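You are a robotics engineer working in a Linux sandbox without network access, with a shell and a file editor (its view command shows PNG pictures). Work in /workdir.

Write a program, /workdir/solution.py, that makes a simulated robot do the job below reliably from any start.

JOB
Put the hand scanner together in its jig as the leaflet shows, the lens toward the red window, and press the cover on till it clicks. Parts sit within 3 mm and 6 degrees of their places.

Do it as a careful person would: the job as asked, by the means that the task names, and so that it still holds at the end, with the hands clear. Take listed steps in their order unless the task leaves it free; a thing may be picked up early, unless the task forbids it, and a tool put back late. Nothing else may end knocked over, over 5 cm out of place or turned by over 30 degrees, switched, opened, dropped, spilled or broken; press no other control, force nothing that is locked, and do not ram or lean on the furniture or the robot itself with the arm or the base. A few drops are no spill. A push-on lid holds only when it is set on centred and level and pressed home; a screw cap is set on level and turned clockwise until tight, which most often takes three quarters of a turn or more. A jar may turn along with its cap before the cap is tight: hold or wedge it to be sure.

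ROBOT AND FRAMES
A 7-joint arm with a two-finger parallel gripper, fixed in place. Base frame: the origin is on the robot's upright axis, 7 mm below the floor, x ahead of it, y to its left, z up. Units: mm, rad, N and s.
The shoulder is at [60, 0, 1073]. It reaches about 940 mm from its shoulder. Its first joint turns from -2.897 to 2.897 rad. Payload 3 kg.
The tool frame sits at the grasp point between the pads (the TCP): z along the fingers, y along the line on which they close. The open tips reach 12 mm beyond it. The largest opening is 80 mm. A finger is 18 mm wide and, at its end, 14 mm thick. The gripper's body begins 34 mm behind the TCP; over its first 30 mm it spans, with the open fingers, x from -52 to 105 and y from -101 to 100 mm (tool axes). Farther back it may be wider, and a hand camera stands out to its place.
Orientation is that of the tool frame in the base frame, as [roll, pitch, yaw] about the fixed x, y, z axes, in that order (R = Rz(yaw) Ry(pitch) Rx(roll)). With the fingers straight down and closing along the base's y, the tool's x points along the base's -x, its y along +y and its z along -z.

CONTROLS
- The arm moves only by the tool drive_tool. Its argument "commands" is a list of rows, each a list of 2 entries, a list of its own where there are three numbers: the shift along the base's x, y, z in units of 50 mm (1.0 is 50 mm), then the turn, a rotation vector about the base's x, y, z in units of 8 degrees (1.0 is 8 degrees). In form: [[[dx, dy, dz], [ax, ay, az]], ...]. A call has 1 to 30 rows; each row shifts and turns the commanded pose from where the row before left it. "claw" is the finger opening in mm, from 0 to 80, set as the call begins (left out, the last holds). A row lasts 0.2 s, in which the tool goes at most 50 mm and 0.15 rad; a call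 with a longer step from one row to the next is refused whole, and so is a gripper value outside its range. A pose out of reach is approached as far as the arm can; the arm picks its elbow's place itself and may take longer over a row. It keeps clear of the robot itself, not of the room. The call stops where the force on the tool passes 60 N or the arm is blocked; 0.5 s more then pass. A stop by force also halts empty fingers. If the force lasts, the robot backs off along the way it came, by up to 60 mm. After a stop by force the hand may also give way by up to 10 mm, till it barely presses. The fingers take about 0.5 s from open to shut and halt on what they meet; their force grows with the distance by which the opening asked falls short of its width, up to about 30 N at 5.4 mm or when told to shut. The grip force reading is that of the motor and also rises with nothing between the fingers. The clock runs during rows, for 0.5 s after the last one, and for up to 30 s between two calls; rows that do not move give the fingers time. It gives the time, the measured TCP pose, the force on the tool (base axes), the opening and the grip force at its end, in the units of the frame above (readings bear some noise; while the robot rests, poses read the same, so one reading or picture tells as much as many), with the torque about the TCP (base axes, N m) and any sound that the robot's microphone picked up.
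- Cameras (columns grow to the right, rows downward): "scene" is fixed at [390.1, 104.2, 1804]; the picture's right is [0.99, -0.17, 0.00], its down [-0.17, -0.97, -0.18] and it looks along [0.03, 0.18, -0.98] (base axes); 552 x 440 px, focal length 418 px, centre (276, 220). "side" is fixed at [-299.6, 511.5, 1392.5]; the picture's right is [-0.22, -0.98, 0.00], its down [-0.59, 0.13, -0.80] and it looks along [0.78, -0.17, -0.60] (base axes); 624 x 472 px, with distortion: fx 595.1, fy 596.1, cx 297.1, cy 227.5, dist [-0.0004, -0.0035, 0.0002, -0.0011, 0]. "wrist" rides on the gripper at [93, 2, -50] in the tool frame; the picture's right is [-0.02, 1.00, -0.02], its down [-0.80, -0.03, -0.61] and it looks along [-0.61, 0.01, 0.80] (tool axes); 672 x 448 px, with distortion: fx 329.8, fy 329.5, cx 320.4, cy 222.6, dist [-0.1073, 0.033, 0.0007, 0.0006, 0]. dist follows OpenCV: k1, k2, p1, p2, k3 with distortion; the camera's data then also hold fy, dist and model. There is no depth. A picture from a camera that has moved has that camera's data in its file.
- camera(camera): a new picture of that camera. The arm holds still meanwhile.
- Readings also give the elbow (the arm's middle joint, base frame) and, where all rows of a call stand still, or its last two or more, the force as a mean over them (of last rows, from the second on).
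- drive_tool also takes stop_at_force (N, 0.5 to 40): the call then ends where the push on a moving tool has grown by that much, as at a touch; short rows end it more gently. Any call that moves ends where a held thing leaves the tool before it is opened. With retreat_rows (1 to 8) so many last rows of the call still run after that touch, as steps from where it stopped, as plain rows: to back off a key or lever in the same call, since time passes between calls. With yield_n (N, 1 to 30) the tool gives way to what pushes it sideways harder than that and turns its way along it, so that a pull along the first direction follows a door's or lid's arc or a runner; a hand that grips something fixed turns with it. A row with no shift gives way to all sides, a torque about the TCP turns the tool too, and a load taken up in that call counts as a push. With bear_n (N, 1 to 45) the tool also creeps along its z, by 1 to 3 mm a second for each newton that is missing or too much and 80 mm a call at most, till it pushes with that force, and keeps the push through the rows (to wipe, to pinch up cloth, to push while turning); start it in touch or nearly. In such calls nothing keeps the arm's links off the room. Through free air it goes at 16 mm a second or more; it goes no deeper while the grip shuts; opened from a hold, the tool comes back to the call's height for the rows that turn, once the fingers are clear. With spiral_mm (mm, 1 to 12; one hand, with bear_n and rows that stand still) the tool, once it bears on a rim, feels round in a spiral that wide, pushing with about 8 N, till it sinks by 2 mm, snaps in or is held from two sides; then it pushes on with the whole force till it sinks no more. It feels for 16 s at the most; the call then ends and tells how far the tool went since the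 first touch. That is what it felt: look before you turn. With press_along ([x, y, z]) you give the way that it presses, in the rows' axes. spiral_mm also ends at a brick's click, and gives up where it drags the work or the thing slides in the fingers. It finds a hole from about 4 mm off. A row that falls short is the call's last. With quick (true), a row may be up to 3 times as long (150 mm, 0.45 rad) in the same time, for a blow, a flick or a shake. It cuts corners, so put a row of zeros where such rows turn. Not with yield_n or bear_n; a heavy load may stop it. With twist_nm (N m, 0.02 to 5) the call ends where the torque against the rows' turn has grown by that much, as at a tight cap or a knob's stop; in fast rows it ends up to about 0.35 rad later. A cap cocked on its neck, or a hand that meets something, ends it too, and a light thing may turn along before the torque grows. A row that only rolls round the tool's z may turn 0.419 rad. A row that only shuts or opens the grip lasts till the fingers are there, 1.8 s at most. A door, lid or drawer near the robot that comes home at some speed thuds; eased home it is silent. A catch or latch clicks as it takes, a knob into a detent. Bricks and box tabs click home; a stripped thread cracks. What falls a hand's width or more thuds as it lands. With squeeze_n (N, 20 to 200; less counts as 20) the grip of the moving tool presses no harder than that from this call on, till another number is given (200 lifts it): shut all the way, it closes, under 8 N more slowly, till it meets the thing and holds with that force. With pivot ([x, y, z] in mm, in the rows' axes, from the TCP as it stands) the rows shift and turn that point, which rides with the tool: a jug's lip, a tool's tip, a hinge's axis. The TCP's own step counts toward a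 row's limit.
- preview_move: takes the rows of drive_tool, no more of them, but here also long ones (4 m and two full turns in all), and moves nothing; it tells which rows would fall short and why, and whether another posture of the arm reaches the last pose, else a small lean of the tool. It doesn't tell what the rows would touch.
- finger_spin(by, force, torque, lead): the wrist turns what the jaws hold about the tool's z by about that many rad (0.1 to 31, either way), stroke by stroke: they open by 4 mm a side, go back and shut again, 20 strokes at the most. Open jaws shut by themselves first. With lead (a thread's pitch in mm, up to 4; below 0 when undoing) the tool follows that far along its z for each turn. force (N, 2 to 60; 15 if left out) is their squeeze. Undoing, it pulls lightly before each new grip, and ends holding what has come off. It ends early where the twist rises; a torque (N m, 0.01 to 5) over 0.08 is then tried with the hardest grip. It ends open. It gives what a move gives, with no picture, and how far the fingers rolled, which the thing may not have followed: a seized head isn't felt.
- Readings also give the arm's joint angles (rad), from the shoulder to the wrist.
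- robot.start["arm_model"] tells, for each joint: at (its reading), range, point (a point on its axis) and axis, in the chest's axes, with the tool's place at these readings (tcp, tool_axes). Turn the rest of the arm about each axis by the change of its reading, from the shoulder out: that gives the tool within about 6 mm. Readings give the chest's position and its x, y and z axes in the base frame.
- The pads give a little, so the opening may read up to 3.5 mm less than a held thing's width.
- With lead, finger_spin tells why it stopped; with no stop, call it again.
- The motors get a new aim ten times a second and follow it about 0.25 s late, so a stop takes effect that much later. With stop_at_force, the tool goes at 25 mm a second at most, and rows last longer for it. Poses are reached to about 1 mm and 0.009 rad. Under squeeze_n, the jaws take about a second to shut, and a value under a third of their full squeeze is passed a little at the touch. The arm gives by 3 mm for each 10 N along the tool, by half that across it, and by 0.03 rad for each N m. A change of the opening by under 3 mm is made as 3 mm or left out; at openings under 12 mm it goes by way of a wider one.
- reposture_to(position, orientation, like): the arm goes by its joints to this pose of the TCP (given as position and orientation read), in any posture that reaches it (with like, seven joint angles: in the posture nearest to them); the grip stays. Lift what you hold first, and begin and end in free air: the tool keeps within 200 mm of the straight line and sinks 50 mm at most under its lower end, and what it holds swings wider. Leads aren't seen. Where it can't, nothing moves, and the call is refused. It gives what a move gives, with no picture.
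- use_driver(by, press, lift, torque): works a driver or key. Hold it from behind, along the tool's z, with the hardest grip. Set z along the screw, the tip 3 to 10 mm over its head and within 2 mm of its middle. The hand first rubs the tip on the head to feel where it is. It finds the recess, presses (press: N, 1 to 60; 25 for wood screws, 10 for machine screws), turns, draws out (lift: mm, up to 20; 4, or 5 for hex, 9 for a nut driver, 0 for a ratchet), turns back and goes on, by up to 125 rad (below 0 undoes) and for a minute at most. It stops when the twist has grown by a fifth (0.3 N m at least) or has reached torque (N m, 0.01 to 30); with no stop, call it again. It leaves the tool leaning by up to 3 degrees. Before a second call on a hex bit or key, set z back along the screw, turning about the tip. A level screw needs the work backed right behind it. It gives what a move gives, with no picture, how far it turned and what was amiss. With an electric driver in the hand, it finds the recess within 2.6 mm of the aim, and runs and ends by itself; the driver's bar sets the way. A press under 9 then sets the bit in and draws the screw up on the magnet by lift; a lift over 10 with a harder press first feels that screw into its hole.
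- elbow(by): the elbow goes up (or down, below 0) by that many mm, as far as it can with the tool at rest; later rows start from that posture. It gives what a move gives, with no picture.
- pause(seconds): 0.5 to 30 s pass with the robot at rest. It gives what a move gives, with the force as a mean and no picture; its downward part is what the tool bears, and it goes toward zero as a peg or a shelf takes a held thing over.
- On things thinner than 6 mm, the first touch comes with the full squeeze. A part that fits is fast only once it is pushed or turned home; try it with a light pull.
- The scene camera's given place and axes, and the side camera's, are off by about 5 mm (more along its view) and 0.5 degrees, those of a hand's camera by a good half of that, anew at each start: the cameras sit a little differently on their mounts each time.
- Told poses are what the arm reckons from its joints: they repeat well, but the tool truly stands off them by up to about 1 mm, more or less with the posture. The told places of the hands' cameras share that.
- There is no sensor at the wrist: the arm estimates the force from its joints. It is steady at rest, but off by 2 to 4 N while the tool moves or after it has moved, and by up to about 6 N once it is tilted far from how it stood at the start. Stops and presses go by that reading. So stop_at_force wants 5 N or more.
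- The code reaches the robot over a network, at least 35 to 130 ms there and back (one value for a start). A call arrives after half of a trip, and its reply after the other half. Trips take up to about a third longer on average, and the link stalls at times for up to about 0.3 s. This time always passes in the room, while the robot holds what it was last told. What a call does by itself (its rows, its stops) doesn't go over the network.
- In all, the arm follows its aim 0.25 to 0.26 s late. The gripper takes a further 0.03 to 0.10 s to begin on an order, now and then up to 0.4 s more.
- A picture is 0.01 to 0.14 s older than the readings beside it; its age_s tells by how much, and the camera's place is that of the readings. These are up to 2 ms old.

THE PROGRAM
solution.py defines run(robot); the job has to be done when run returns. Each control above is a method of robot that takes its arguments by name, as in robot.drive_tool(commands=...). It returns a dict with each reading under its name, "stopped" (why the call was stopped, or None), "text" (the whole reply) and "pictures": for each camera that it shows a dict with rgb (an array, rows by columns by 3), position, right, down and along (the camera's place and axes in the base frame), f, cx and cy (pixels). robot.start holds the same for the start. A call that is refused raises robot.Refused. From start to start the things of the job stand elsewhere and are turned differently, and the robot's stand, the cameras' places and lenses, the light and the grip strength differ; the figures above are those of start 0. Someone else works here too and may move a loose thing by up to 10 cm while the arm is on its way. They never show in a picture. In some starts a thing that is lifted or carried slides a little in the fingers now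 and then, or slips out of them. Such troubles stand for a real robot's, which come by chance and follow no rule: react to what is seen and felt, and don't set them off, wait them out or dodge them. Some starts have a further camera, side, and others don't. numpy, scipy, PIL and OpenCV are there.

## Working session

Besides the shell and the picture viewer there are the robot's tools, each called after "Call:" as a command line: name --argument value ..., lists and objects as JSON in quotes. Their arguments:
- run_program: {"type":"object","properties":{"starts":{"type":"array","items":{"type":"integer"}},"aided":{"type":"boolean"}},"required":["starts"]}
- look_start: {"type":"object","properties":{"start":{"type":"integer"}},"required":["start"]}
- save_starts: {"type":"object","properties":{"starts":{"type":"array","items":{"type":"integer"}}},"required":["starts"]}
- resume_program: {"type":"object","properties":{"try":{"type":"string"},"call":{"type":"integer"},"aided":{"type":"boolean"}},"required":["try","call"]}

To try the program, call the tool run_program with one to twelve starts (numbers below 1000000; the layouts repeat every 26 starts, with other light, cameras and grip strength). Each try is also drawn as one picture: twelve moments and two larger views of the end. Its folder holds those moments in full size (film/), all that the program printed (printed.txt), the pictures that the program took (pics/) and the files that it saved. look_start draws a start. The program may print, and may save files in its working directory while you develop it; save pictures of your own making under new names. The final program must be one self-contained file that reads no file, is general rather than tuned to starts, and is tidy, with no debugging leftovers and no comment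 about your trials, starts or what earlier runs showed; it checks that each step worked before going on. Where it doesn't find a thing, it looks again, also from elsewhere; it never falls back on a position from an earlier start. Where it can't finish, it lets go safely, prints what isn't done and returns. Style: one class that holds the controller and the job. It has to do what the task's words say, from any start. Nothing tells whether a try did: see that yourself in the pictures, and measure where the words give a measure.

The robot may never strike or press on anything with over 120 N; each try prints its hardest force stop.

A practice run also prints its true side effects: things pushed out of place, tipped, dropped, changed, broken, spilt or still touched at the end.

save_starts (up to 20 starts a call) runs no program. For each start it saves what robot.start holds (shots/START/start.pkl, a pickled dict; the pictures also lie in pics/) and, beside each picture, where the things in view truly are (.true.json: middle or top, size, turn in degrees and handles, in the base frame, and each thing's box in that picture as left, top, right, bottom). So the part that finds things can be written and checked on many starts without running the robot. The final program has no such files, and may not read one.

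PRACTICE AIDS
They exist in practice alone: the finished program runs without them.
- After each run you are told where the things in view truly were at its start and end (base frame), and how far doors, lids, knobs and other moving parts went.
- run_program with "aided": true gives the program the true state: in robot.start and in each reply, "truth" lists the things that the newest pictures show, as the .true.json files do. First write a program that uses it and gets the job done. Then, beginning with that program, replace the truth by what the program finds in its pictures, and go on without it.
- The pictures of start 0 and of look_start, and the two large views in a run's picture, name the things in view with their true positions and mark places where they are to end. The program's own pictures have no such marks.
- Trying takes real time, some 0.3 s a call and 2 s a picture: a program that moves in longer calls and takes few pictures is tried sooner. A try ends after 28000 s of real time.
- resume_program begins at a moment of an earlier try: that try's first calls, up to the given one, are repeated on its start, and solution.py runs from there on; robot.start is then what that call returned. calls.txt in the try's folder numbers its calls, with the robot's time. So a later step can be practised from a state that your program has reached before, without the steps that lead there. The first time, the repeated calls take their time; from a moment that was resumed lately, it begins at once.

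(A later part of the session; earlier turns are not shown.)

Call:
run_program --starts '[26,27,28,29,30,31,32,33,34,35,36,37]' --aided true

```text
start 26: the program ran to its end; ended at 1063 s after 392 calls; force stops 0; side effects: none; picture: runs/023_start26/film.png
truly, at the start (base frame, mm): lower scanner shell middle [388.0, 549.0, 761.0], turned 58.0 degrees; silver scan module middle [321.0, 704.0, 764.0], turned 120.0 degrees; blue battery pack middle [209.0, 621.0, 764.0], turned 11.0 degrees; red scanner window middle [694.0, 178.0, 769.0], turned 50.0 degrees; green circuit board middle [750.0, 72.0, 755.0], turned 87.0 degrees; teal scanner trigger middle [633.0, 170.0, 759.0], turned 177.0 degrees; scanner cover middle [627.0, 303.0, 758.0], turned -38.0 degrees; red end stop middle [-77.0, 578.0, 785.0], turned 47.0 degrees; steel roller middle [-15.0, 644.0, 771.0], turned 47.0 degrees
truly, at the end (base frame, mm): lower scanner shell middle [521.0, 425.0, 775.0], turned -43.0 degrees; silver scan module middle [579.0, 448.0, 776.0], turned -43.0 degrees; blue battery pack middle [472.0, 420.0, 785.0], turned 123.0 degrees; red scanner window middle [595.0, 431.0, 777.0], turned 137.0 degrees; green circuit board middle [546.0, 478.0, 783.0], turned -43.0 degrees; teal scanner trigger middle [524.0, 436.0, 782.0], turned -45.0 degrees; scanner cover middle [290.0, 639.0, 758.0], turned 47.0 degrees; scanner leaflet middle [617.0, 581.0, 893.0], turned -43.0 degrees
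truly, parts that move: brown order box inner wall turns from 90 (shut) to 0 (open) degrees: -0 at the start, -0 to -0 on the way, -0 at the end; brown order box wall top turns from 90 (shut) to 0 (open) degrees: -0 at the start, -0 to -0 on the way, -0 at the end; brown order box front wall turns from 90 (shut) to 0 (open) degrees: -0 at the start, -0 to -0 on the way, -0 at the end; brown order box left front ear turns from 90 (shut) to 0 (open) degrees: -0 at the start, -0 to -0 on the way, -0 at the end; brown order box right front ear turns from 90 (shut) to 0 (open) degrees: -0 at the start, -0 to -0 on the way, -0 at the end; light switch rocker turns from -7 (shut) to 7 (open) degrees: 7 at the start, 7 to 7 on the way, 7 at the end; brown order box right side turns from 90 (shut) to 0 (open) degrees: 0 at the start, 0 to 0 on the way, 0 at the end; brown order box left side turns from 90 (shut) to 0 (open) degrees: 0 at the start, 0 to 0 on the way, 0 at the end
Trouble: the battery is not where it was.
Trouble: the cover slipped out of the fingers.
Trouble: the shell is not where it was.
Trouble: the battery slipped out of the fingers.
Trouble: the shell is nowhere to be seen.
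Trouble: the shell is nowhere to be seen.
Trouble: there is no way to take the battery as it lies.
Trouble: there is no way to take the battery as it lies.
Trouble: there is no way to take the battery as it lies.
Trouble: there is no way to take the battery as it lies.
Not done: shell, battery, cover not in place.

start 27: the program ran to its end; ended at 498 s after 268 calls; force stops 0; side effects: none; picture: runs/023_start27/film.png
truly, at the start (base frame, mm): lower scanner shell middle [501.0, 381.0, 750.0], turned -47.0 degrees; silver scan module middle [49.0, 628.0, 753.0], turned 83.0 degrees; blue battery pack middle [261.0, 788.0, 753.0], turned -75.0 degrees; red scanner window middle [543.0, 252.0, 758.0], turned 64.0 degrees; green circuit board middle [660.0, 462.0, 742.0], turned -97.0 degrees; teal scanner trigger middle [704.0, 271.0, 747.0], turned 54.0 degrees; scanner cover middle [185.0, 618.0, 746.0], turned -136.0 degrees; scanner leaflet middle [475.0, 650.0, 872.0], turned -41.0 degrees
truly, at the end (base frame, mm): lower scanner shell middle [361.0, 499.0, 758.0], turned -41.0 degrees; silver scan module middle [427.0, 526.0, 764.0], turned -42.0 degrees; blue battery pack middle [304.0, 490.0, 765.0], turned 126.0 degrees; red scanner window middle [448.0, 507.0, 766.0], turned 139.0 degrees; green circuit board middle [388.0, 558.0, 772.0], turned -41.0 degrees; teal scanner trigger middle [362.0, 509.0, 766.0], turned -56.0 degrees; scanner cover middle [361.0, 499.0, 781.0], turned -41.0 degrees; scanner leaflet middle [475.0, 650.0, 872.0], turned -41.0 degrees
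truly, parts that move: brown order box inner wall turns from 90 (shut) to 0 (open) degrees: -0 at the start, -0 to -0 on the way, -0 at the end; brown order box wall top turns from 90 (shut) to 0 (open) degrees: -0 at the start, -0 to -0 on the way, -0 at the end; brown order box front wall turns from 90 (shut) to 0 (open) degrees: -0 at the start, -0 to -0 on the way, -0 at the end; brown order box left front ear turns from 90 (shut) to 0 (open) degrees: -0 at the start, -0 to -0 on the way, -0 at the end; light switch rocker turns from -7 (shut) to 7 (open) degrees: 7 at the start, 7 to 7 on the way, 7 at the end; brown order box right front ear turns from 90 (shut) to 0 (open) degrees: -0 at the start, -0 to -0 on the way, -0 at the end
Done: the scanner is together.

start 28: the program ran to its end; ended at 514 s after 279 calls; force stops 2, the hardest at 67 N; side effects: none; picture: runs/023_start28/film.png
truly, at the start (base frame, mm): lower scanner shell middle [406.0, 509.0, 752.0], turned 35.0 degrees; silver scan module middle [297.0, 622.0, 755.0], turned -92.0 degrees; blue battery pack middle [375.0, 725.0, 755.0], turned 33.0 degrees; red scanner window middle [589.0, 65.0, 760.0], turned 24.0 degrees; green circuit board middle [670.0, 68.0, 745.0], turned 70.0 degrees; teal scanner trigger middle [761.0, 93.0, 749.0], turned 174.0 degrees; scanner cover middle [582.0, 191.0, 749.0], turned 97.0 degrees; button tin middle [500.0, -217.0, 747.0], turned -111.0 degrees; shoelace pack middle [644.0, -171.0, 759.0], turned -2.0 degrees
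truly, at the end (base frame, mm): lower scanner shell middle [489.0, 358.0, 760.0], turned -58.0 degrees; silver scan module middle [554.0, 366.0, 766.0], turned -58.0 degrees; blue battery pack middle [436.0, 366.0, 766.0], turned -72.0 degrees; red scanner window middle [568.0, 342.0, 767.0], turned 123.0 degrees; green circuit board middle [528.0, 404.0, 773.0], turned -57.0 degrees; teal scanner trigger middle [492.0, 367.0, 768.0], turned -72.0 degrees; scanner cover middle [489.0, 358.0, 781.0], turned -58.0 degrees; scanner leaflet middle [644.0, 455.0, 887.0], turned -58.0 degrees; light switch rocker middle [827.0, 275.0, 1190.0], turned to 7.0 degrees (shut -7.0, open 7.0)
truly, parts that move: brown order box inner wall turns from 90 (shut) to 0 (open) degrees: -0 at the start, -0 to -0 on the way, -0 at the end; brown order box wall top turns from 90 (shut) to 0 (open) degrees: -0 at the start, -0 to -0 on the way, -0 at the end; brown order box front wall turns from 90 (shut) to 0 (open) degrees: -0 at the start, -0 to -0 on the way, -0 at the end; brown order box right front ear turns from 90 (shut) to 0 (open) degrees: -0 at the start, -0 to -0 on the way, -0 at the end; brown order box left front ear turns from 90 (shut) to 0 (open) degrees: -0 at the start, -0 to -0 on the way, -0 at the end; light switch rocker turns from -7 (shut) to 7 (open) degrees: 7 at the start, 7 to 7 on the way, 7 at the end
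Trouble: the arm did not get where it was sent (stopped in row 15: the force on the tool passed its limit at 64 N (the readings are from after the stop); the commanded pose is now the measured one).
Trouble: the arm did not get where it was sent (stopped in row 5: the force on the tool passed its limit at 67 N (the readings are from after the stop); the commanded pose is now the measured one).
Done: the scanner is together.

start 29: the program ran to its end; ended at 445 s after 245 calls; force stops 0; side effects: none; picture: runs/023_start29/film.png
truly, at the start (base frame, mm): lower scanner shell middle [654.0, 342.0, 755.0], turned 100.0 degrees; silver scan module middle [769.0, 206.0, 758.0], turned 46.0 degrees; blue battery pack middle [438.0, 768.0, 758.0], turned -63.0 degrees; red scanner window middle [661.0, 211.0, 763.0], turned 50.0 degrees; green circuit board middle [761.0, 140.0, 748.0], turned 148.0 degrees; teal scanner trigger middle [266.0, 676.0, 752.0], turned 131.0 degrees; scanner cover middle [348.0, 575.0, 752.0], turned -109.0 degrees
truly, at the end (base frame, mm): lower scanner shell middle [513.0, 467.0, 763.0], turned -46.0 degrees; silver scan module middle [576.0, 487.0, 769.0], turned -46.0 degrees; blue battery pack middle [460.0, 464.0, 769.0], turned 120.0 degrees; red scanner window middle [595.0, 468.0, 770.0], turned 134.0 degrees; green circuit board middle [543.0, 521.0, 776.0], turned -46.0 degrees; teal scanner trigger middle [515.0, 477.0, 770.0], turned -61.0 degrees; scanner cover middle [513.0, 467.0, 784.0], turned -46.0 degrees; scanner leaflet middle [654.0, 583.0, 892.0], turned -47.0 degrees; light switch rocker middle [861.0, 457.0, 1193.0], turned to 7.0 degrees (shut -7.0, open 7.0)
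truly, parts that move: brown order box inner wall turns from 90 (shut) to 0 (open) degrees: -0 at the start, -0 to -0 on the way, -0 at the end; brown order box wall top turns from 90 (shut) to 0 (open) degrees: -0 at the start, -0 to -0 on the way, -0 at the end; brown order box front wall turns from 90 (shut) to 0 (open) degrees: -0 at the start, -0 to -0 on the way, -0 at the end; brown order box left front ear turns from 90 (shut) to 0 (open) degrees: -0 at the start, -0 to -0 on the way, -0 at the end; brown order box right front ear turns from 90 (shut) to 0 (open) degrees: -0 at the start, -0 to -0 on the way, -0 at the end; light switch rocker turns from -7 (shut) to 7 (open) degrees: 7 at the start, 7 to 7 on the way, 7 at the end; brown order box left side turns from 90 (shut) to 0 (open) degrees: 0 at the start, 0 to 0 on the way, 0 at the end
Done: the scanner is together.

start 30: the program ran to its end; ended at 870 s after 448 calls; force stops 0; side effects: none; picture: runs/023_start30/film.png
truly, at the start (base frame, mm): lower scanner shell middle [367.0, 605.0, 761.0], turned 44.0 degrees; silver scan module middle [384.0, 784.0, 764.0], turned -169.0 degrees; blue battery pack middle [781.0, 297.0, 764.0], turned 1.0 degrees; red scanner window middle [586.0, 173.0, 769.0], turned 50.0 degrees; green circuit board middle [694.0, 231.0, 755.0], turned -92.0 degrees; teal scanner trigger middle [303.0, 756.0, 759.0], turned 97.0 degrees; scanner cover middle [530.0, 289.0, 758.0], turned -64.0 degrees; shoelace pack middle [698.0, 7.0, 757.0], turned -3.0 degrees; scanner leaflet middle [611.0, 541.0, 897.0], turned -52.0 degrees; light switch rocker middle [801.0, 395.0, 1200.0], turned to 7.0 degrees (shut -7.0, open 7.0); button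 tin middle [579.0, -99.0, 757.0], turned 1.0 degrees
truly, at the end (base frame, mm): lower scanner shell middle [457.0, 448.0, 769.0], turned -53.0 degrees; silver scan module middle [517.0, 460.0, 774.0], turned -53.0 degrees; blue battery pack middle [407.0, 452.0, 775.0], turned 113.0 degrees; red scanner window middle [533.0, 439.0, 775.0], turned -53.0 degrees; green circuit board middle [491.0, 495.0, 781.0], turned -53.0 degrees; teal scanner trigger middle [459.0, 457.0, 776.0], turned -69.0 degrees; scanner cover middle [457.0, 448.0, 788.0], turned -53.0 degrees; scanner leaflet middle [611.0, 541.0, 897.0], turned -52.0 degrees; light switch rocker middle [801.0, 395.0, 1200.0], turned to 7.0 degrees (shut -7.0, open 7.0)
truly, parts that move: light switch rocker turns from -7 (shut) to 7 (open) degrees: 7 at the start, 7 to 7 on the way, 7 at the end; brown order box inner wall turns from 90 (shut) to 0 (open) degrees: -0 at the start, -0 to -0 on the way, -0 at the end; brown order box wall top turns from 90 (shut) to 0 (open) degrees: -0 at the start, -0 to -0 on the way, -0 at the end; brown order box front wall turns from 90 (shut) to 0 (open) degrees: -0 at the start, -0 to -0 on the way, -0 at the end; brown order box left front ear turns from 90 (shut) to 0 (open) degrees: -0 at the start, -0 to -0 on the way, -0 at the end; brown order box right front ear turns from 90 (shut) to 0 (open) degrees: -0 at the start, -0 to -0 on the way, -0 at the end
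Trouble: the module slipped out of the fingers.
Trouble: the module slipped out of the fingers.
Trouble: the window does not go in.
Trouble: the board slipped out of the fingers.
Done: the scanner is together.

start 31: the program ran to its end; ended at 440 s after 238 calls; force stops 0; side effects: none; picture: runs/023_start31/film.png
truly, at the start (base frame, mm): lower scanner shell middle [154.0, 627.0, 761.0], turned -39.0 degrees; silver scan module middle [655.0, 399.0, 764.0], turned -1.0 degrees; blue battery pack middle [108.0, 788.0, 765.0], turned -92.0 degrees; red scanner window middle [496.0, 293.0, 769.0], turned 56.0 degrees; green circuit board middle [638.0, 335.0, 754.0], turned 150.0 degrees; teal scanner trigger middle [37.0, 716.0, 758.0], turned 136.0 degrees; scanner cover middle [424.0, 396.0, 758.0], turned -179.0 degrees; button tin middle [558.0, 39.0, 755.0], turned -48.0 degrees; shoelace pack middle [644.0, 154.0, 768.0], turned 100.0 degrees; brown order box inner wall middle [699.0, 23.0, 747.0], turned to -0.0 degrees (shut 90.0, open 0.0); brown order box wall top middle [722.0, 5.0, 747.0], turned to -0.0 degrees (shut 90.0, open 0.0); brown order box right front ear middle [673.0, -112.0, 747.0], turned to -0.0 degrees (shut 90.0, open 0.0); brown order box front wall middle [746.0, -13.0, 747.0], turned to -0.0 degrees (shut 90.0, open 0.0)
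truly, at the end (base frame, mm): lower scanner shell middle [311.0, 522.0, 769.0], turned -37.0 degrees; silver scan module middle [372.0, 552.0, 775.0], turned -38.0 degrees; blue battery pack middle [257.0, 510.0, 776.0], turned 129.0 degrees; red scanner window middle [393.0, 535.0, 776.0], turned 143.0 degrees; green circuit board middle [333.0, 581.0, 783.0], turned -38.0 degrees; teal scanner trigger middle [311.0, 532.0, 777.0], turned -52.0 degrees; scanner cover middle [311.0, 522.0, 791.0], turned -38.0 degrees; scanner leaflet middle [421.0, 669.0, 884.0], turned -37.0 degrees; light switch rocker middle [657.0, 566.0, 1198.0], turned to 7.0 degrees (shut -7.0, open 7.0)
truly, parts that move: brown order box inner wall turns from 90 (shut) to 0 (open) degrees: -0 at the start, -0 to -0 on the way, -0 at the end; brown order box wall top turns from 90 (shut) to 0 (open) degrees: -0 at the start, -0 to -0 on the way, -0 at the end; brown order box right front ear turns from 90 (shut) to 0 (open) degrees: -0 at the start, -0 to -0 on the way, -0 at the end; brown order box front wall turns from 90 (shut) to 0 (open) degrees: -0 at the start, -0 to -0 on the way, -0 at the end; brown order box left front ear turns from 90 (shut) to 0 (open) degrees: -0 at the start, -0 to -0 on the way, -0 at the end; light switch rocker turns from -7 (shut) to 7 (open) degrees: 7 at the start, 7 to 7 on the way, 7 at the end; brown order box left side turns from 90 (shut) to 0 (open) degrees: 0 at the start, 0 to 0 on the way, 0 at the end
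Done: the scanner is together.

start 32: the program ran to its end; ended at 519 s after 277 calls; force stops 0; side effects: none; picture: runs/023_start32/film.png
truly, at the start (base frame, mm): lower scanner shell middle [283.0, 566.0, 755.0], turned 15.0 degrees; silver scan module middle [62.0, 700.0, 758.0], turned -129.0 degrees; blue battery pack middle [170.0, 650.0, 758.0], turned 96.0 degrees; red scanner window middle [650.0, 298.0, 763.0], turned 66.0 degrees; green circuit board middle [635.0, 257.0, 748.0], turned 170.0 degrees; teal scanner trigger middle [785.0, 497.0, 753.0], turned -90.0 degrees; scanner cover middle [541.0, 411.0, 752.0], turned -29.0 degrees; button tin middle [653.0, 2.0, 750.0], turned 143.0 degrees; shoelace pack middle [803.0, 118.0, 762.0], turned 57.0 degrees
truly, at the end (base frame, mm): lower scanner shell middle [422.0, 513.0, 763.0], turned -32.0 degrees; silver scan module middle [475.0, 546.0, 768.0], turned -32.0 degrees; blue battery pack middle [372.0, 497.0, 769.0], turned -46.0 degrees; red scanner window middle [498.0, 532.0, 769.0], turned 147.0 degrees; green circuit board middle [438.0, 569.0, 775.0], turned -32.0 degrees; teal scanner trigger middle [785.0, 497.0, 753.0], turned -90.0 degrees; scanner cover middle [541.0, 411.0, 752.0], turned -29.0 degrees; scanner leaflet middle [569.0, 630.0, 878.0], turned -35.0 degrees; shoelace pack middle [803.0, 118.0, 762.0], turned 57.0 degrees; brown order box left front ear middle [966.0, 120.0, 742.0], turned to -0.0 degrees (shut 90.0, open 0.0); brown order box inner wall middle [850.0, 47.0, 742.0], turned to -0.0 degrees (shut 90.0, open 0.0); brown order box wall top middle [874.0, 32.0, 742.0], turned to -0.0 degrees (shut 90.0, open 0.0)
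truly, parts that move: brown order box inner wall turns from 90 (shut) to 0 (open) degrees: -0 at the start, -0 to -0 on the way, -0 at the end; brown order box wall top turns from 90 (shut) to 0 (open) degrees: -0 at the start, -0 to -0 on the way, -0 at the end; brown order box front wall turns from 90 (shut) to 0 (open) degrees: -0 at the start, -0 to -0 on the way, -0 at the end; brown order box left front ear turns from 90 (shut) to 0 (open) degrees: -0 at the start, -0 to -0 on the way, -0 at the end; brown order box right front ear turns from 90 (shut) to 0 (open) degrees: -0 at the start, -0 to -0 on the way, -0 at the end
Trouble: there is no way to take the trigger as it lies.
Trouble: there is no way to take the trigger as it lies.
Trouble: there is no way to take the trigger as it lies.
Trouble: there is no way to take the trigger as it lies.
Trouble: there is no way to take the trigger as it lies.
Trouble: there is no way to take the trigger as it lies.
Trouble: there is no way to take the trigger as it lies.
Trouble: there is no way to take the trigger as it lies.
Trouble: there is no way to take the trigger as it lies.
Trouble: there is no way to take the trigger as it lies.
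Trouble: there is no way to take the trigger as it lies.
Trouble: there is no way to take the trigger as it lies.
Trouble: there is no way to take the trigger as it lies.
Trouble: there is no way to take the trigger as it lies.
Trouble: there is no way to take the trigger as it lies.
Trouble: there is no way to take the trigger as it lies.
Not done: trigger, cover not in place.

start 33: the program ran to its end; ended at 499 s after 275 calls; force stops 0; side effects: none; picture: runs/023_start33/film.png
truly, at the start (base frame, mm): lower scanner shell middle [299.0, 422.0, 760.0], turned -64.0 degrees; silver scan module middle [373.0, 233.0, 770.0], turned 71.0 degrees; blue battery pack middle [231.0, 583.0, 763.0], turned 108.0 degrees; red scanner window middle [516.0, 28.0, 767.0], turned 35.0 degrees; green circuit board middle [699.0, 185.0, 752.0], turned -143.0 degrees; teal scanner trigger middle [304.0, 621.0, 757.0], turned -169.0 degrees; scanner cover middle [487.0, 195.0, 756.0], turned -46.0 degrees; light switch rocker middle [743.0, 244.0, 1197.0], turned to 7.0 degrees (shut -7.0, open 7.0)
truly, at the end (base frame, mm): lower scanner shell middle [400.0, 301.0, 767.0], turned -54.0 degrees; silver scan module middle [463.0, 313.0, 773.0], turned -53.0 degrees; blue battery pack middle [346.0, 305.0, 773.0], turned 113.0 degrees; red scanner window middle [479.0, 291.0, 774.0], turned 126.0 degrees; green circuit board middle [436.0, 350.0, 780.0], turned -53.0 degrees; teal scanner trigger middle [402.0, 311.0, 775.0], turned -68.0 degrees; scanner cover middle [400.0, 301.0, 788.0], turned -54.0 degrees; scanner leaflet middle [542.0, 432.0, 885.0], turned -54.0 degrees; light switch rocker middle [743.0, 244.0, 1197.0], turned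 to 7.0 degrees (shut -7.0, open 7.0)
truly, parts that move: light switch rocker turns from -7 (shut) to 7 (open) degrees: 7 at the start, 7 to 7 on the way, 7 at the end; brown order box inner wall turns from 90 (shut) to 0 (open) degrees: -0 at the start, -0 to -0 on the way, -0 at the end; brown order box wall top turns from 90 (shut) to 0 (open) degrees: -0 at the start, -0 to -0 on the way, -0 at the end; brown order box front wall turns from 90 (shut) to 0 (open) degrees: -0 at the start, -0 to -0 on the way, -0 at the end; brown order box left front ear turns from 90 (shut) to 0 (open) degrees: -0 at the start, -0 to -0 on the way, -0 at the end
Done: the scanner is together.

start 34: the program ran to its end; ended at 709 s after 362 calls; force stops 0; side effects: none; picture: runs/023_start34/film.png
truly, at the start (base frame, mm): lower scanner shell middle [376.0, 536.0, 760.0], turned -27.0 degrees; silver scan module middle [382.0, 790.0, 762.0], turned -25.0 degrees; blue battery pack middle [249.0, 665.0, 763.0], turned -30.0 degrees; red scanner window middle [639.0, 181.0, 767.0], turned 30.0 degrees; green circuit board middle [772.0, 155.0, 753.0], turned 32.0 degrees; teal scanner trigger middle [792.0, 265.0, 757.0], turned 134.0 degrees; scanner cover middle [566.0, 313.0, 757.0], turned -40.0 degrees; scanner leaflet middle [614.0, 574.0, 897.0], turned -49.0 degrees
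truly, at the end (base frame, mm): lower scanner shell middle [484.0, 445.0, 767.0], turned -48.0 degrees; silver scan module middle [544.0, 462.0, 773.0], turned -48.0 degrees; blue battery pack middle [433.0, 443.0, 773.0], turned 119.0 degrees; red scanner window middle [561.0, 444.0, 774.0], turned 132.0 degrees; green circuit board middle [513.0, 495.0, 779.0], turned -47.0 degrees; teal scanner trigger middle [486.0, 455.0, 775.0], turned -61.0 degrees; scanner cover middle [484.0, 445.0, 787.0], turned -48.0 degrees; scanner leaflet middle [614.0, 574.0, 897.0], turned -49.0 degrees; light switch rocker middle [831.0, 425.0, 1198.0], turned to 7.0 degrees (shut -7.0, open 7.0)
truly, parts that move: brown order box inner wall turns from 90 (shut) to 0 (open) degrees: -0 at the start, -0 to -0 on the way, -0 at the end; brown order box wall top turns from 90 (shut) to 0 (open) degrees: -0 at the start, -0 to -0 on the way, -0 at the end; brown order box front wall turns from 90 (shut) to 0 (open) degrees: -0 at the start, -0 to -0 on the way, -0 at the end; brown order box left front ear turns from 90 (shut) to 0 (open) degrees: -0 at the start, -0 to -0 on the way, -0 at the end; light switch rocker turns from -7 (shut) to 7 (open) degrees: 7 at the start, 7 to 7 on the way, 7 at the end; brown order box right front ear turns from 90 (shut) to 0 (open) degrees: -0 at the start, -0 to -0 on the way, -0 at the end; brown order box left side turns from 90 (shut) to 0 (open) degrees: 0 at the start, 0 to 0 on the way, 0 at the end
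Trouble: the module is not where it was.
Trouble: the trigger slipped out of the fingers.
Trouble: the trigger does not lie in the fingers as it should.
Done: the scanner is together.

start 35: the program ran to its end; ended at 988 s after 519 calls; force stops 0; side effects: none; picture: runs/023_start35/film.png
truly, at the start (base frame, mm): lower scanner shell middle [710.0, 478.0, 751.0], turned 112.0 degrees; silver scan module middle [463.0, 397.0, 754.0], turned 42.0 degrees; blue battery pack middle [151.0, 793.0, 754.0], turned 58.0 degrees; red scanner window middle [560.0, 318.0, 759.0], turned 36.0 degrees; green circuit board middle [357.0, 583.0, 752.0], turned -76.0 degrees; teal scanner trigger middle [4.0, 722.0, 748.0], turned 4.0 degrees; scanner cover middle [182.0, 635.0, 748.0], turned 46.0 degrees; red end stop middle [-271.0, 625.0, 773.0], turned 54.0 degrees; steel roller middle [-216.0, 701.0, 759.0], turned -126.0 degrees; blue brake roller middle [-180.0, 751.0, 759.0], turned -126.0 degrees
truly, at the end (base frame, mm): lower scanner shell middle [346.0, 555.0, 759.0], turned -36.0 degrees; silver scan module middle [404.0, 586.0, 765.0], turned -36.0 degrees; blue battery pack middle [294.0, 543.0, 765.0], turned -49.0 degrees; red scanner window middle [426.0, 570.0, 766.0], turned 144.0 degrees; green circuit board middle [365.0, 612.0, 772.0], turned -36.0 degrees; teal scanner trigger middle [346.0, 565.0, 767.0], turned -50.0 degrees; scanner cover middle [346.0, 555.0, 780.0], turned -36.0 degrees; scanner leaflet middle [447.0, 711.0, 879.0], turned -34.0 degrees; light switch rocker middle [691.0, 605.0, 1189.0], turned to 7.0 degrees (shut -7.0, open 7.0)
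truly, parts that move: light switch rocker turns from -7 (shut) to 7 (open) degrees: 7 at the start, 7 to 7 on the way, 7 at the end; brown order box inner wall turns from 90 (shut) to 0 (open) degrees: -0 at the start, -0 to -0 on the way, -0 at the end; brown order box wall top turns from 90 (shut) to 0 (open) degrees: -0 at the start, -0 to -0 on the way, -0 at the end; brown order box front wall turns from 90 (shut) to 0 (open) degrees: -0 at the start, -0 to -0 on the way, -0 at the end; brown order box left front ear turns from 90 (shut) to 0 (open) degrees: -0 at the start, -0 to -0 on the way, -0 at the end
Trouble: the window is not where it was.
Trouble: the window does not lie in the fingers as it should.
Trouble: the battery slipped out of the fingers.
Trouble: the battery is not where it was.
Trouble: the battery slipped out of the fingers.
Trouble: the battery slipped out of the fingers.
Done: the scanner is together.

start 36: the program ran to its end; ended at 495 s after 263 calls; force stops 0; side effects: none; picture: runs/023_start36/film.png
truly, at the start (base frame, mm): lower scanner shell middle [337.0, 529.0, 758.0], turned 164.0 degrees; silver scan module middle [787.0, 170.0, 761.0], turned 172.0 degrees; blue battery pack middle [230.0, 638.0, 762.0], turned 32.0 degrees; red scanner window middle [659.0, 185.0, 767.0], turned 48.0 degrees; green circuit board middle [715.0, 75.0, 751.0], turned 137.0 degrees; teal scanner trigger middle [241.0, 724.0, 755.0], turned -33.0 degrees; scanner cover middle [603.0, 283.0, 755.0], turned 130.0 degrees
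truly, at the end (base frame, mm): lower scanner shell middle [496.0, 421.0, 767.0], turned -42.0 degrees; silver scan module middle [561.0, 447.0, 773.0], turned -42.0 degrees; blue battery pack middle [439.0, 414.0, 773.0], turned 124.0 degrees; red scanner window middle [582.0, 428.0, 774.0], turned 138.0 degrees; green circuit board middle [524.0, 480.0, 780.0], turned -42.0 degrees; teal scanner trigger middle [496.0, 432.0, 775.0], turned -57.0 degrees; scanner cover middle [496.0, 421.0, 789.0], turned -42.0 degrees; scanner leaflet middle [626.0, 550.0, 892.0], turned -44.0 degrees; light switch rocker middle [843.0, 435.0, 1195.0], turned to 7.0 degrees (shut -7.0, open 7.0)
truly, parts that move: brown order box inner wall turns from 90 (shut) to 0 (open) degrees: -0 at the start, -0 to -0 on the way, -0 at the end; brown order box wall top turns from 90 (shut) to 0 (open) degrees: -0 at the start, -0 to -0 on the way, -0 at the end; brown order box front wall turns from 90 (shut) to 0 (open) degrees: -0 at the start, -0 to -0 on the way, -0 at the end; brown order box left front ear turns from 90 (shut) to 0 (open) degrees: -0 at the start, -0 to -0 on the way, -0 at the end; brown order box right front ear turns from 90 (shut) to 0 (open) degrees: -0 at the start, -0 to -0 on the way, -0 at the end; light switch rocker turns from -7 (shut) to 7 (open) degrees: 7 at the start, 7 to 7 on the way, 7 at the end; brown order box left side turns from 90 (shut) to 0 (open) degrees: 0 at the start, 0 to 0 on the way, 0 at the end; brown order box right side turns from 90 (shut) to 0 (open) degrees: 0 at the start, 0 to 0 on the way, 0 at the end
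Trouble: the battery is not where it was.
Done: the scanner is together.

start 37: the program ran to its end; ended at 808 s after 256 calls; force stops 0; side effects: none; picture: runs/023_start37/film.png
truly, at the start (base frame, mm): lower scanner shell middle [572.0, 201.0, 753.0], turned -53.0 degrees; silver scan module middle [749.0, 227.0, 756.0], turned -71.0 degrees; blue battery pack middle [357.0, 657.0, 756.0], turned -30.0 degrees; red scanner window middle [642.0, 109.0, 761.0], turned 45.0 degrees; green circuit board middle [783.0, 290.0, 745.0], turned 89.0 degrees; teal scanner trigger middle [221.0, 664.0, 750.0], turned -175.0 degrees; scanner cover middle [313.0, 495.0, 750.0], turned 57.0 degrees; shoelace pack middle [777.0, 0.0, 759.0], turned -5.0 degrees; button tin middle [630.0, -183.0, 747.0], turned -68.0 degrees; scanner leaflet middle [575.0, 497.0, 887.0], turned -41.0 degrees
truly, at the end (base frame, mm): lower scanner shell middle [454.0, 359.0, 761.0], turned -41.0 degrees; silver scan module middle [517.0, 386.0, 767.0], turned -42.0 degrees; blue battery pack middle [357.0, 657.0, 756.0], turned -30.0 degrees; red scanner window middle [538.0, 366.0, 768.0], turned 139.0 degrees; green circuit board middle [477.0, 414.0, 778.0], turned -41.0 degrees; teal scanner trigger middle [221.0, 664.0, 750.0], turned -175.0 degrees; scanner cover middle [313.0, 495.0, 750.0], turned 57.0 degrees; scanner leaflet middle [575.0, 497.0, 887.0], turned -41.0 degrees; light switch rocker middle [803.0, 378.0, 1190.0], turned to 7.0 degrees (shut -7.0, open 7.0)
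truly, parts that move: brown order box inner wall turns from 90 (shut) to 0 (open) degrees: -0 at the start, -0 to -0 on the way, -0 at the end; brown order box wall top turns from 90 (shut) to 0 (open) degrees: -0 at the start, -0 to -0 on the way, -0 at the end; brown order box front wall turns from 90 (shut) to 0 (open) degrees: -0 at the start, -0 to -0 on the way, -0 at the end; brown order box left front ear turns from 90 (shut) to 0 (open) degrees: -0 at the start, -0 to -0 on the way, -0 at the end; brown order box right front ear turns from 90 (shut) to 0 (open) degrees: -0 at the start, -0 to -0 on the way, -0 at the end; light switch rocker turns from -7 (shut) to 7 (open) degrees: 7 at the start, 7 to 7 on the way, 7 at the end
Trouble: the module is not where it was.
Trouble: the board is not where it was.
Trouble: there is no way to take the board as it lies.
Trouble: there is no way to take the board as it lies.
Trouble: there is no way to take the board as it lies.
Trouble: there is no way to take the board as it lies.
Trouble: there is no way to take the board as it lies.
Trouble: there is no way to take the board as it lies.
Trouble: there is no way to take the board as it lies.
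Trouble: there is no way to take the board as it lies.
Trouble: there is no way to take the board as it lies.
Trouble: there is no way to take the board as it lies.
Trouble: there is no way to take the board as it lies.
Trouble: there is no way to take the board as it lies.
Trouble: there is no way to take the board as it lies.
Trouble: there is no way to take the board as it lies.
Not done: board, battery, trigger, cover not in place.
```

```bash
cd /workdir; grep -v "still" runs/023_start26/say.txt | awk '$1>=175' | cut -c1-170 | head -120
```

```text
176 pressed -0.20 [-14.2 -14.3 49.7] False
181 refit battery 0.85 0.94 [0.2 -0.3 0.2] 0.56 spill 0.09
181 sits battery [[0.7 -0.0 1.5]] 0.66 True [true [-1.1 -0.0 0.7] -179.5 0]
181 PLAN trigger 3.52 19.53 37.53 0 [17.3 -5.9 27.2] 0.00 -13.91
183 refit trigger 0.84 0.93 [0.2 0.3 0.0] 0.90 spill 0.00
185 refit trigger 0.85 0.96 [-0.1 -0.4 0.3] 0.12 spill 0.00
188 refit trigger 0.75 0.95 [0.1 -0.1 0.2] 0.44 spill 0.00
189 grip 19.20 19.53 43.60 [-0.8 -0.2 -0.8]
191 held trigger 0.73 1 [-0.1 -0.3 -0.6] [0.5 0.7 -1.4]
195 held trigger 0.66 1 [-3.3 0.2 2.4] [-0.9 -6.8 2.0]
195 refit shell 0.69 0.85 [0.5 -0.6 -0.4] 0.12 spill 0.00
197 held trigger 0.71 3 [1.8 -0.0 -2.1] [0.2 7.0 -0.7]
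197 refit shell 0.69 0.79 [-0.1 0.0 -0.1] 0.09 spill 0.00
200 aimed [0.4 0.3 15.1] [-0.0 -0.2 -0.0]
201 lowered [-0.4 0.3 -0.1] True [-1.0 -0.6 -0.1]
202 held trigger 0.76 1 [0.5 -0.1 -1.1] [0.5 4.6 -0.4]
208 refit trigger 0.82 0.98 [-0.7 0.6 -0.5] 4.32 spill 0.01
208 sits trigger [[-0.9 0.2 0.6]] 4.45 True [true [-0.6 0.6 -0.4] 0.3 4]
212 refit shell 0.73 0.76 [-0.4 0.4 -0.1] 0.10 spill 0.00
212 refit module 0.80 0.82 [0.2 -0.0 0.3] 0.52 spill 0.00
212 refit window 0.79 0.66 [0.2 0.9 -0.7] 0.26 spill 0.00
212 refit board 0.84 0.62 [-0.4 0.7 -0.3] 0.39 spill 0.00
212 refit battery 0.87 0.95 [0.1 0.6 0.9] 0.38 spill 0.06
212 refit trigger 0.84 0.97 [0.6 -0.4 -0.2] 4.18 spill 0.00
212 PLAN cover 1.88 39.75 57.75 0 [-26.7 -13.9 15.9] 0.00 -103.81
214 refit cover 0.74 0.96 [0.3 0.8 0.8] 0.04 spill 0.00
216 refit cover 0.74 0.94 [-0.1 -0.3 -0.3] 0.92 spill 0.00
219 refit cover 0.71 0.91 [0.1 -0.2 0.2] 0.07 spill 0.00
220 grip 39.00 39.75 43.50 [-1.0 -1.1 -0.7]
222 held cover 0.77 1 [-0.3 2.8 -0.3] [-0.5 -0.3 -1.0]
223   !! stopped in row 8: the held thing left the tool; the commanded pose is now the measured one
223 TROUBLE the cover slipped out of the fingers
231 found cover 0.24 0 [true [0.5 -7.6 -8.5] -7.8 26] 1.47
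231 found cover 0.78 1 [true [-1.1 0.4 -0.3] -3.0 26] 26.18
235 refit shell 0.75 0.74 [-0.1 0.0 0.3] 0.11 spill 0.00
235 refit module 0.83 0.76 [-0.1 1.0 0.0] 0.41 spill 0.00
235 out of sight window
235 refit board 0.84 0.61 [-0.0 -0.0 0.1] 0.28 spill 0.00
235 refit battery 0.84 0.95 [0.2 0.1 0.4] 0.54 spill 0.09
235 refit trigger 0.83 0.94 [0.0 0.0 0.1] 4.14 spill 0.00
235 PLAN battery 2.09 17.54 35.54 0 [0.0 4.3 36.1] 0.00 -103.78
237 refit battery 0.85 0.99 [0.9 1.0 -0.1] 0.54 spill 0.00
239 refit battery 0.85 0.99 [-0.4 -0.7 -1.6] 0.87 spill 0.02
242 refit battery 0.82 0.99 [0.2 0.0 0.5] 0.57 spill 0.02
243 grip 16.80 17.54 44.10 [0.3 -0.7 -0.2]
245 held battery 0.68 1 [-1.0 0.2 0.5] [0.8 -1.0 0.1]
247 held battery 0.68 1 [0.5 0.0 -0.4] [-0.0 0.7 0.0]
247 refit shell 0.34 0.71 [-2.6 0.5 -0.1] 0.13 spill 0.00
247 TROUBLE the shell is not where it was
248   !! stopped in row 5: the held thing left the tool; the commanded pose is now the measured one
248 TROUBLE the battery slipped out of the fingers
255 found shell 0.34 0 [true [2.2 3.5 -7.3] 1.1 5] 1.03
255 found shell 0.39 1 [true [44.4 -45.9 -2.9] -3.9 5] 31.95
255 found battery 0.49 0 [true [-6.9 10.5 -14.3] -4.0 5] 2.53
255 found battery 0.72 1 [true [-1.2 0.8 -0.2] -180.0 5] 5.14
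262 found shell 0.39 0 [true [2.2 4.9 -6.5] -0.3 5] 0.48
262 found shell 0.39 1 [true [2.2 4.9 -6.5] -0.3 5] 0.48
266 found shell 0.40 0 [true [3.3 8.3 -7.6] -0.3 5] 0.29
270 found shell 0.46 0 [true [4.5 3.3 -4.6] 1.1 5] 1.73
274 found shell -0.08 0 [true [-170.3 527.5 -13.9] -99.7 5] 179.69
278 found shell 0.37 0 [true [5.3 5.0 -7.0] 1.0 5] 0.29
282 found shell 0.37 0 [true [4.7 7.0 -6.6] -2.6 5] 0.42
286 found shell -0.11 0 [true [379.3 41.8 -14.4] 105.4 5] 0.59
290 found shell -0.05 0 [true [377.9 36.4 -13.8] -106.3 5] 179.20
290 TROUBLE the shell is nowhere to be seen
297 found shell 0.40 0 [true [2.6 3.6 -7.3] 1.0 5] 0.93
297 found shell 0.40 1 [true [2.6 3.6 -7.3] 1.0 5] 0.93
304 found shell 0.41 0 [true [2.1 5.0 -6.0] -0.7 5] 0.73
304 found shell 0.41 1 [true [2.1 5.0 -6.0] -0.7 5] 0.73
308 found shell 0.40 0 [true [3.2 8.2 -7.4] -0.5 5] 0.49
312 found shell 0.41 0 [true [2.8 3.3 -7.0] -1.1 5] 0.65
316 found shell -0.08 0 [true [1.9 3.5 -7.8] -0.7 5] 0.28
320 found shell 0.40 0 [true [5.9 -8.1 -7.1] 2.7 5] 1.53
324 found shell 0.39 0 [true [1.7 6.5 -7.4] -1.9 5] 0.32
328 found shell -0.10 0 [true [344.3 12.8 -14.0] -77.2 5] 0.43
332 found shell -0.08 0 [true [505.7 -143.9 -14.7] -58.0 5] 0.33
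332 TROUBLE the shell is nowhere to be seen
339 found shell 0.39 0 [true [2.3 3.5 -7.4] 1.2 5] 0.92
339 found shell 0.40 1 [true [43.8 -46.3 -3.9] -4.0 5] 32.33
346 found shell 0.41 0 [true [2.2 4.9 -5.6] -0.7 5] 1.04
346 found shell 0.70 1 [true [-0.7 0.7 -0.0] -0.2 5] 5.08
346 aside cover 4.54 [-314.9 -10.7 -0.4] 39.75 False 26.18 0.00
348 refit cover 0.70 0.97 [-3.1 -1.0 0.6] 26.71 spill 0.00
350 refit cover 0.75 0.97 [-0.3 0.7 0.2] 28.01 spill 0.00
353 refit cover 0.74 1.00 [-0.0 0.0 0.0] 28.03 spill 0.00
354 grip 38.70 39.75 43.50 [-0.6 -1.3 -2.1]
356 held cover 0.78 1 [-0.3 1.0 -0.0] [0.1 -0.1 0.1]
359 held cover 0.81 1 [-0.0 0.0 0.1] [-0.1 0.5 -0.1]
361 aimed [0.4 0.1 4.1] [0.1 0.2 0.0]
362 lowered [1.0 0.5 0.8] True [0.2 -0.8 -0.7]
370 found cover 0.86 0 [true [-0.7 -0.7 -0.4] -0.3 0] 0.10
370 TROUBLE there is no way to take the battery as it lies
377 found battery 0.47 0 [true [-7.2 9.4 -13.9] -4.4 5] 0.04
377 found battery 0.75 1 [true [-1.1 0.4 -0.2] -28.0 5] 174.67
377 TROUBLE there is no way to take the battery as it lies
384 found battery 0.46 0 [true [-7.1 9.7 -14.4] 175.3 5] 0.77
384 found battery 0.76 1 [true [-0.9 0.4 -0.3] -0.0 5] 5.72
384 TROUBLE there is no way to take the battery as it lies
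391 found battery 0.49 0 [true [-3.3 12.3 -14.8] -4.5 5] 0.60
391 found battery 0.81 1 [true [-1.0 0.3 -0.3] 159.6 5] 174.60
391 TROUBLE there is no way to take the battery as it lies
392 cpu 2411.49
```

View /workdir/runs/023_start26/film.png

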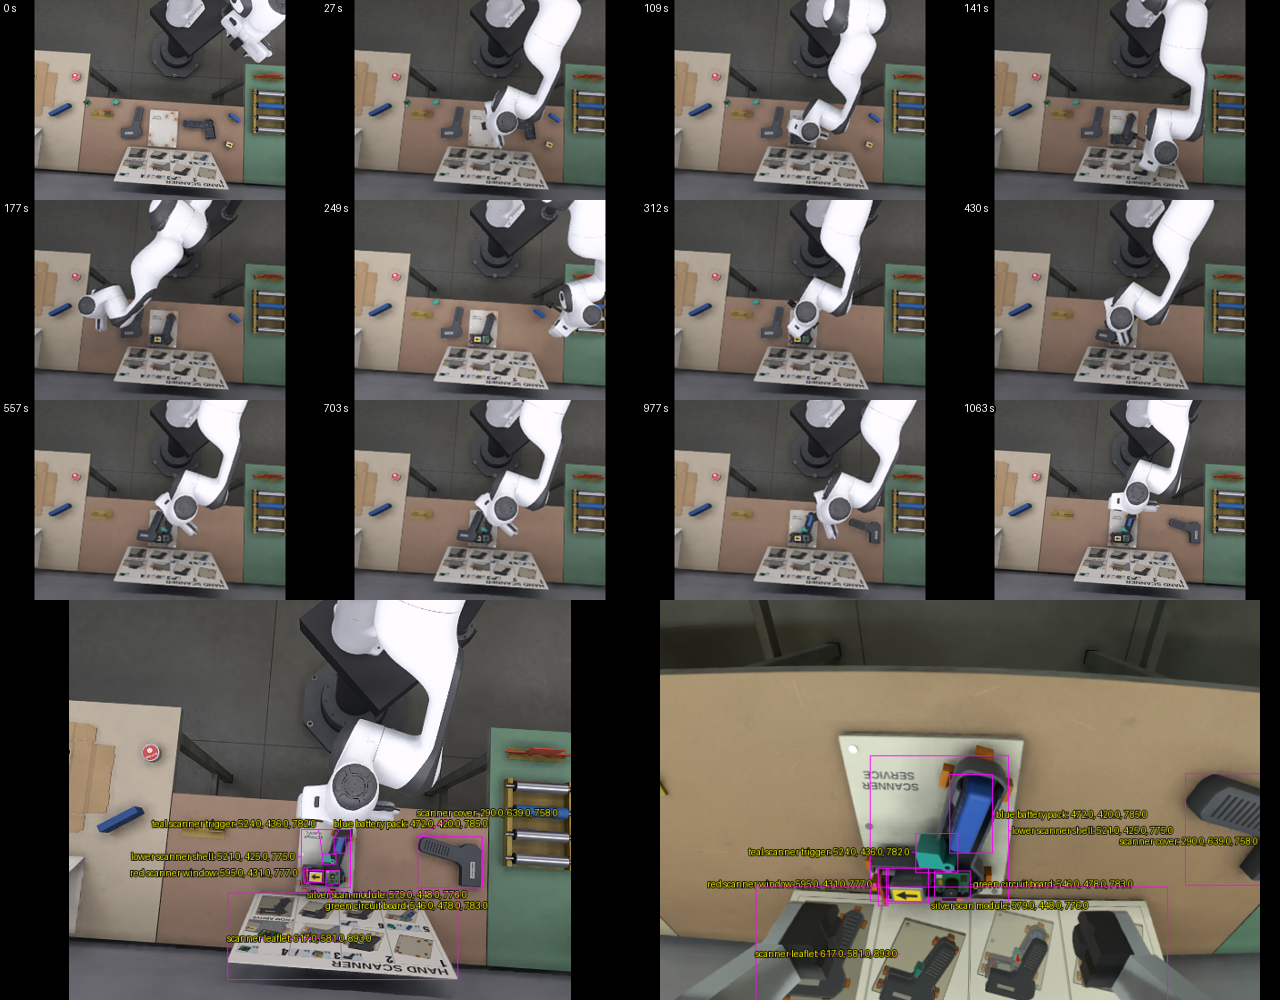

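```bash
cd /workdir; grep -v "still" runs/023_start37/say.txt | grep -A40 "PLAN board" | cut -c1-170 | head -42; echo; grep -v still runs/023_start28/say.txt | grep -B8 -A14 "passed its limit at 64" | cut -c1-170 | head -40; grep -h "pressed" runs/023*/say.txt | tr '\n' '|'
```

```text
133 PLAN board 2.07 14.10 32.10 0 [0.0 -2.1 16.5] 0.00 90.17
135 refit board 0.85 0.59 [0.2 0.0 -0.1] 0.38 spill 0.00
137 refit board 0.86 0.59 [-0.2 -0.2 0.6] 0.38 spill 0.00
140 refit board 0.82 0.57 [-0.0 -0.0 0.0] 0.25 spill 0.00
141 grip 12.90 14.10 43.20 [0.2 -1.3 -0.7]
143 held board 0.71 1 [-0.2 -0.4 -0.2] [0.0 -0.5 -0.1]
145 held board 0.67 14 [11.0 1.8 6.1] [0.0 41.3 -0.1]
145 refit shell 0.67 0.90 [0.3 0.1 -0.3] 0.15 spill 0.00
147 held board 0.64 14 [-10.2 -2.1 0.1] [0.1 -21.8 -0.0]
147 refit shell 0.57 0.98 [-0.0 -0.3 0.2] 0.11 spill 0.00
149 aimed [-0.1 0.1 10.1] [0.2 -0.2 -0.1]
150 lowered [-0.0 0.2 -1.0] True [0.4 0.2 0.4]
151 held board 0.67 1 [1.2 0.0 0.2] [-0.3 2.9 0.1]
157 refit board 0.45 0.55 [0.5 -0.6 0.4] 2.56 spill 0.18
157 TROUBLE the board is not where it was
164 found board 0.59 0 [true [10.5 11.8 -19.8] -179.8 17] 121.38
164 found board 0.59 1 [true [10.5 11.8 -19.8] -179.8 17] 121.38
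164 TROUBLE there is no way to take the board as it lies
171 found board 0.56 0 [true [10.3 11.5 -19.1] -179.0 17] 121.59
171 found board 0.56 1 [true [10.3 11.5 -19.1] -179.0 17] 121.59
171 TROUBLE there is no way to take the board as it lies
178 found board 0.57 0 [true [10.0 11.6 -19.2] -178.4 17] 121.71
178 found board 0.57 1 [true [10.0 11.6 -19.2] -178.4 17] 121.71
178 TROUBLE there is no way to take the board as it lies
185 found board 0.56 0 [true [10.3 11.5 -19.0] -178.5 17] 121.56
185 found board 0.56 1 [true [10.3 11.5 -19.0] -178.5 17] 121.56
185 TROUBLE there is no way to take the board as it lies
192 found board 0.58 0 [true [10.2 11.6 -19.3] -178.4 17] 121.51
192 found board 0.58 1 [true [10.2 11.6 -19.3] -178.4 17] 121.51
192 TROUBLE there is no way to take the board as it lies
199 found board 0.59 0 [true [10.0 11.6 -19.4] -178.6 17] 121.88
199 found board 0.59 1 [true [10.0 11.6 -19.4] -178.6 17] 121.88
199 TROUBLE there is no way to take the board as it lies
206 found board 0.57 0 [true [10.2 11.4 -19.2] -178.3 17] 121.74
206 found board 0.57 1 [true [10.2 11.4 -19.2] -178.3 17] 121.74
206 TROUBLE there is no way to take the board as it lies
213 found board 0.57 0 [true [10.1 11.6 -19.5] -178.6 17] 121.76
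213 found board 0.57 1 [true [10.1 11.6 -19.5] -178.6 17] 121.76
213 TROUBLE there is no way to take the board as it lies
220 found board 0.57 0 [true [10.1 11.6 -19.4] -178.8 17] 121.78
220 found board 0.57 1 [true [10.1 11.6 -19.4] -178.8 17] 121.78

212 refit battery 0.91 0.96 [0.9 0.6 -0.3] 0.63 spill 0.01
212 refit trigger 0.80 0.96 [-0.3 -0.3 0.2] 3.68 spill 0.00
212 PLAN cover 2.17 42.61 60.61 0 [-28.6 -14.9 19.4] 0.00 76.28
214 refit cover 0.78 0.95 [0.2 -0.1 0.3] 0.06 spill 0.00
216 refit cover 0.74 0.95 [0.2 -0.1 0.4] 0.27 spill 0.00
219 refit cover 0.77 0.98 [-0.3 0.1 -0.3] 0.11 spill 0.00
220 grip 41.90 42.61 29.20 [-1.8 -0.2 -0.5]
222 held cover 0.79 1 [0.1 -1.2 -0.1] [0.1 -0.1 -0.4]
223   !! stopped in row 15: the force on the tool passed its limit at 64 N (the readings are from after the stop); the commanded pose is now the measured one
223 TROUBLE the arm did not get where it was sent (stopped in row 15: the force on the tool passed its limit at 64 N (the readings are from after the stop); the commanded
226   !! stopped in row 5: the force on the tool passed its limit at 67 N (the readings are from after the stop); the commanded pose is now the measured one
226 TROUBLE the arm did not get where it was sent (stopped in row 5: the force on the tool passed its limit at 67 N (the readings are from after the stop); the commanded 
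237 found cover 0.83 0 [true [-0.3 0.3 0.0] -0.1 2] 1.87
241 refit shell 0.71 0.74 [-0.0 -0.0 0.2] 0.07 spill 0.00
241 refit module 0.82 0.79 [-0.1 0.0 0.1] 0.67 spill 0.01
241 refit window 0.80 0.85 [0.0 -0.1 0.0] 0.40 spill 0.00
241 refit board 0.85 0.62 [-0.1 -0.0 0.2] 0.32 spill 0.00
241 refit battery 0.90 0.95 [0.1 -0.1 0.0] 0.68 spill 0.00
241 refit trigger 0.82 0.96 [-0.3 0.0 0.2] 3.97 spill 0.00
241 PLAN cover 1.88 42.61 60.61 0 [-28.6 -14.9 15.4] 0.00 -103.76
243 refit cover 0.77 0.98 [0.1 -0.1 -0.1] 1.90 spill 0.00
245 refit cover 0.77 0.98 [-0.1 0.0 0.0] 1.85 spill 0.00
248 refit cover 0.71 0.92 [0.1 0.1 0.0] 2.07 spill 0.00
249 grip 41.90 42.61 29.40 [-0.7 0.0 0.6]
176 pressed -0.20 [-14.2 -14.3 49.7] False|197 pressed 0.35 [-7.5 -15.5 47.6] False|263 pressed 1.37 [-5.1 -6.6 16.9] True|178 pressed 0.12 [-11.7 -11.0 48.2] False|274 pressed 0.67 [-6.7 -3.9 16.6] True|167 pressed 0.54 [-13.7 -14.1 46.1] False|240 pressed 0.93 [-10.1 -10.3 33.0] True|376 pressed -0.07 [-11.8 -11.9 49.5] False|443 pressed 0.84 [-3.8 -4.4 15.5] True|166 pressed 0.14 [-6.2 -17.0 46.8] False|233 pressed 0.90 [-2.0 -6.4 17.0] True|166 pressed 0.44 [-9.3 -17.6 48.0] False|200 pressed 0.34 [-8.7 -13.8 52.8] False|270 pressed 1.26 [-7.3 -10.1 38.5] True|199 pressed 0.55 [-13.1 -13.7 48.8] False|357 pressed 0.85 [-3.3 -5.5 17.6] True|451 pressed 0.16 [-6.1 -14.8 47.8] False|514 pressed 0.69 [-2.4 -5.7 15.0] True|187 pressed -0.34 [-11.5 -12.7 50.5] False|258 pressed 0.78 [-9.5 -11.6 33.3] True|
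```

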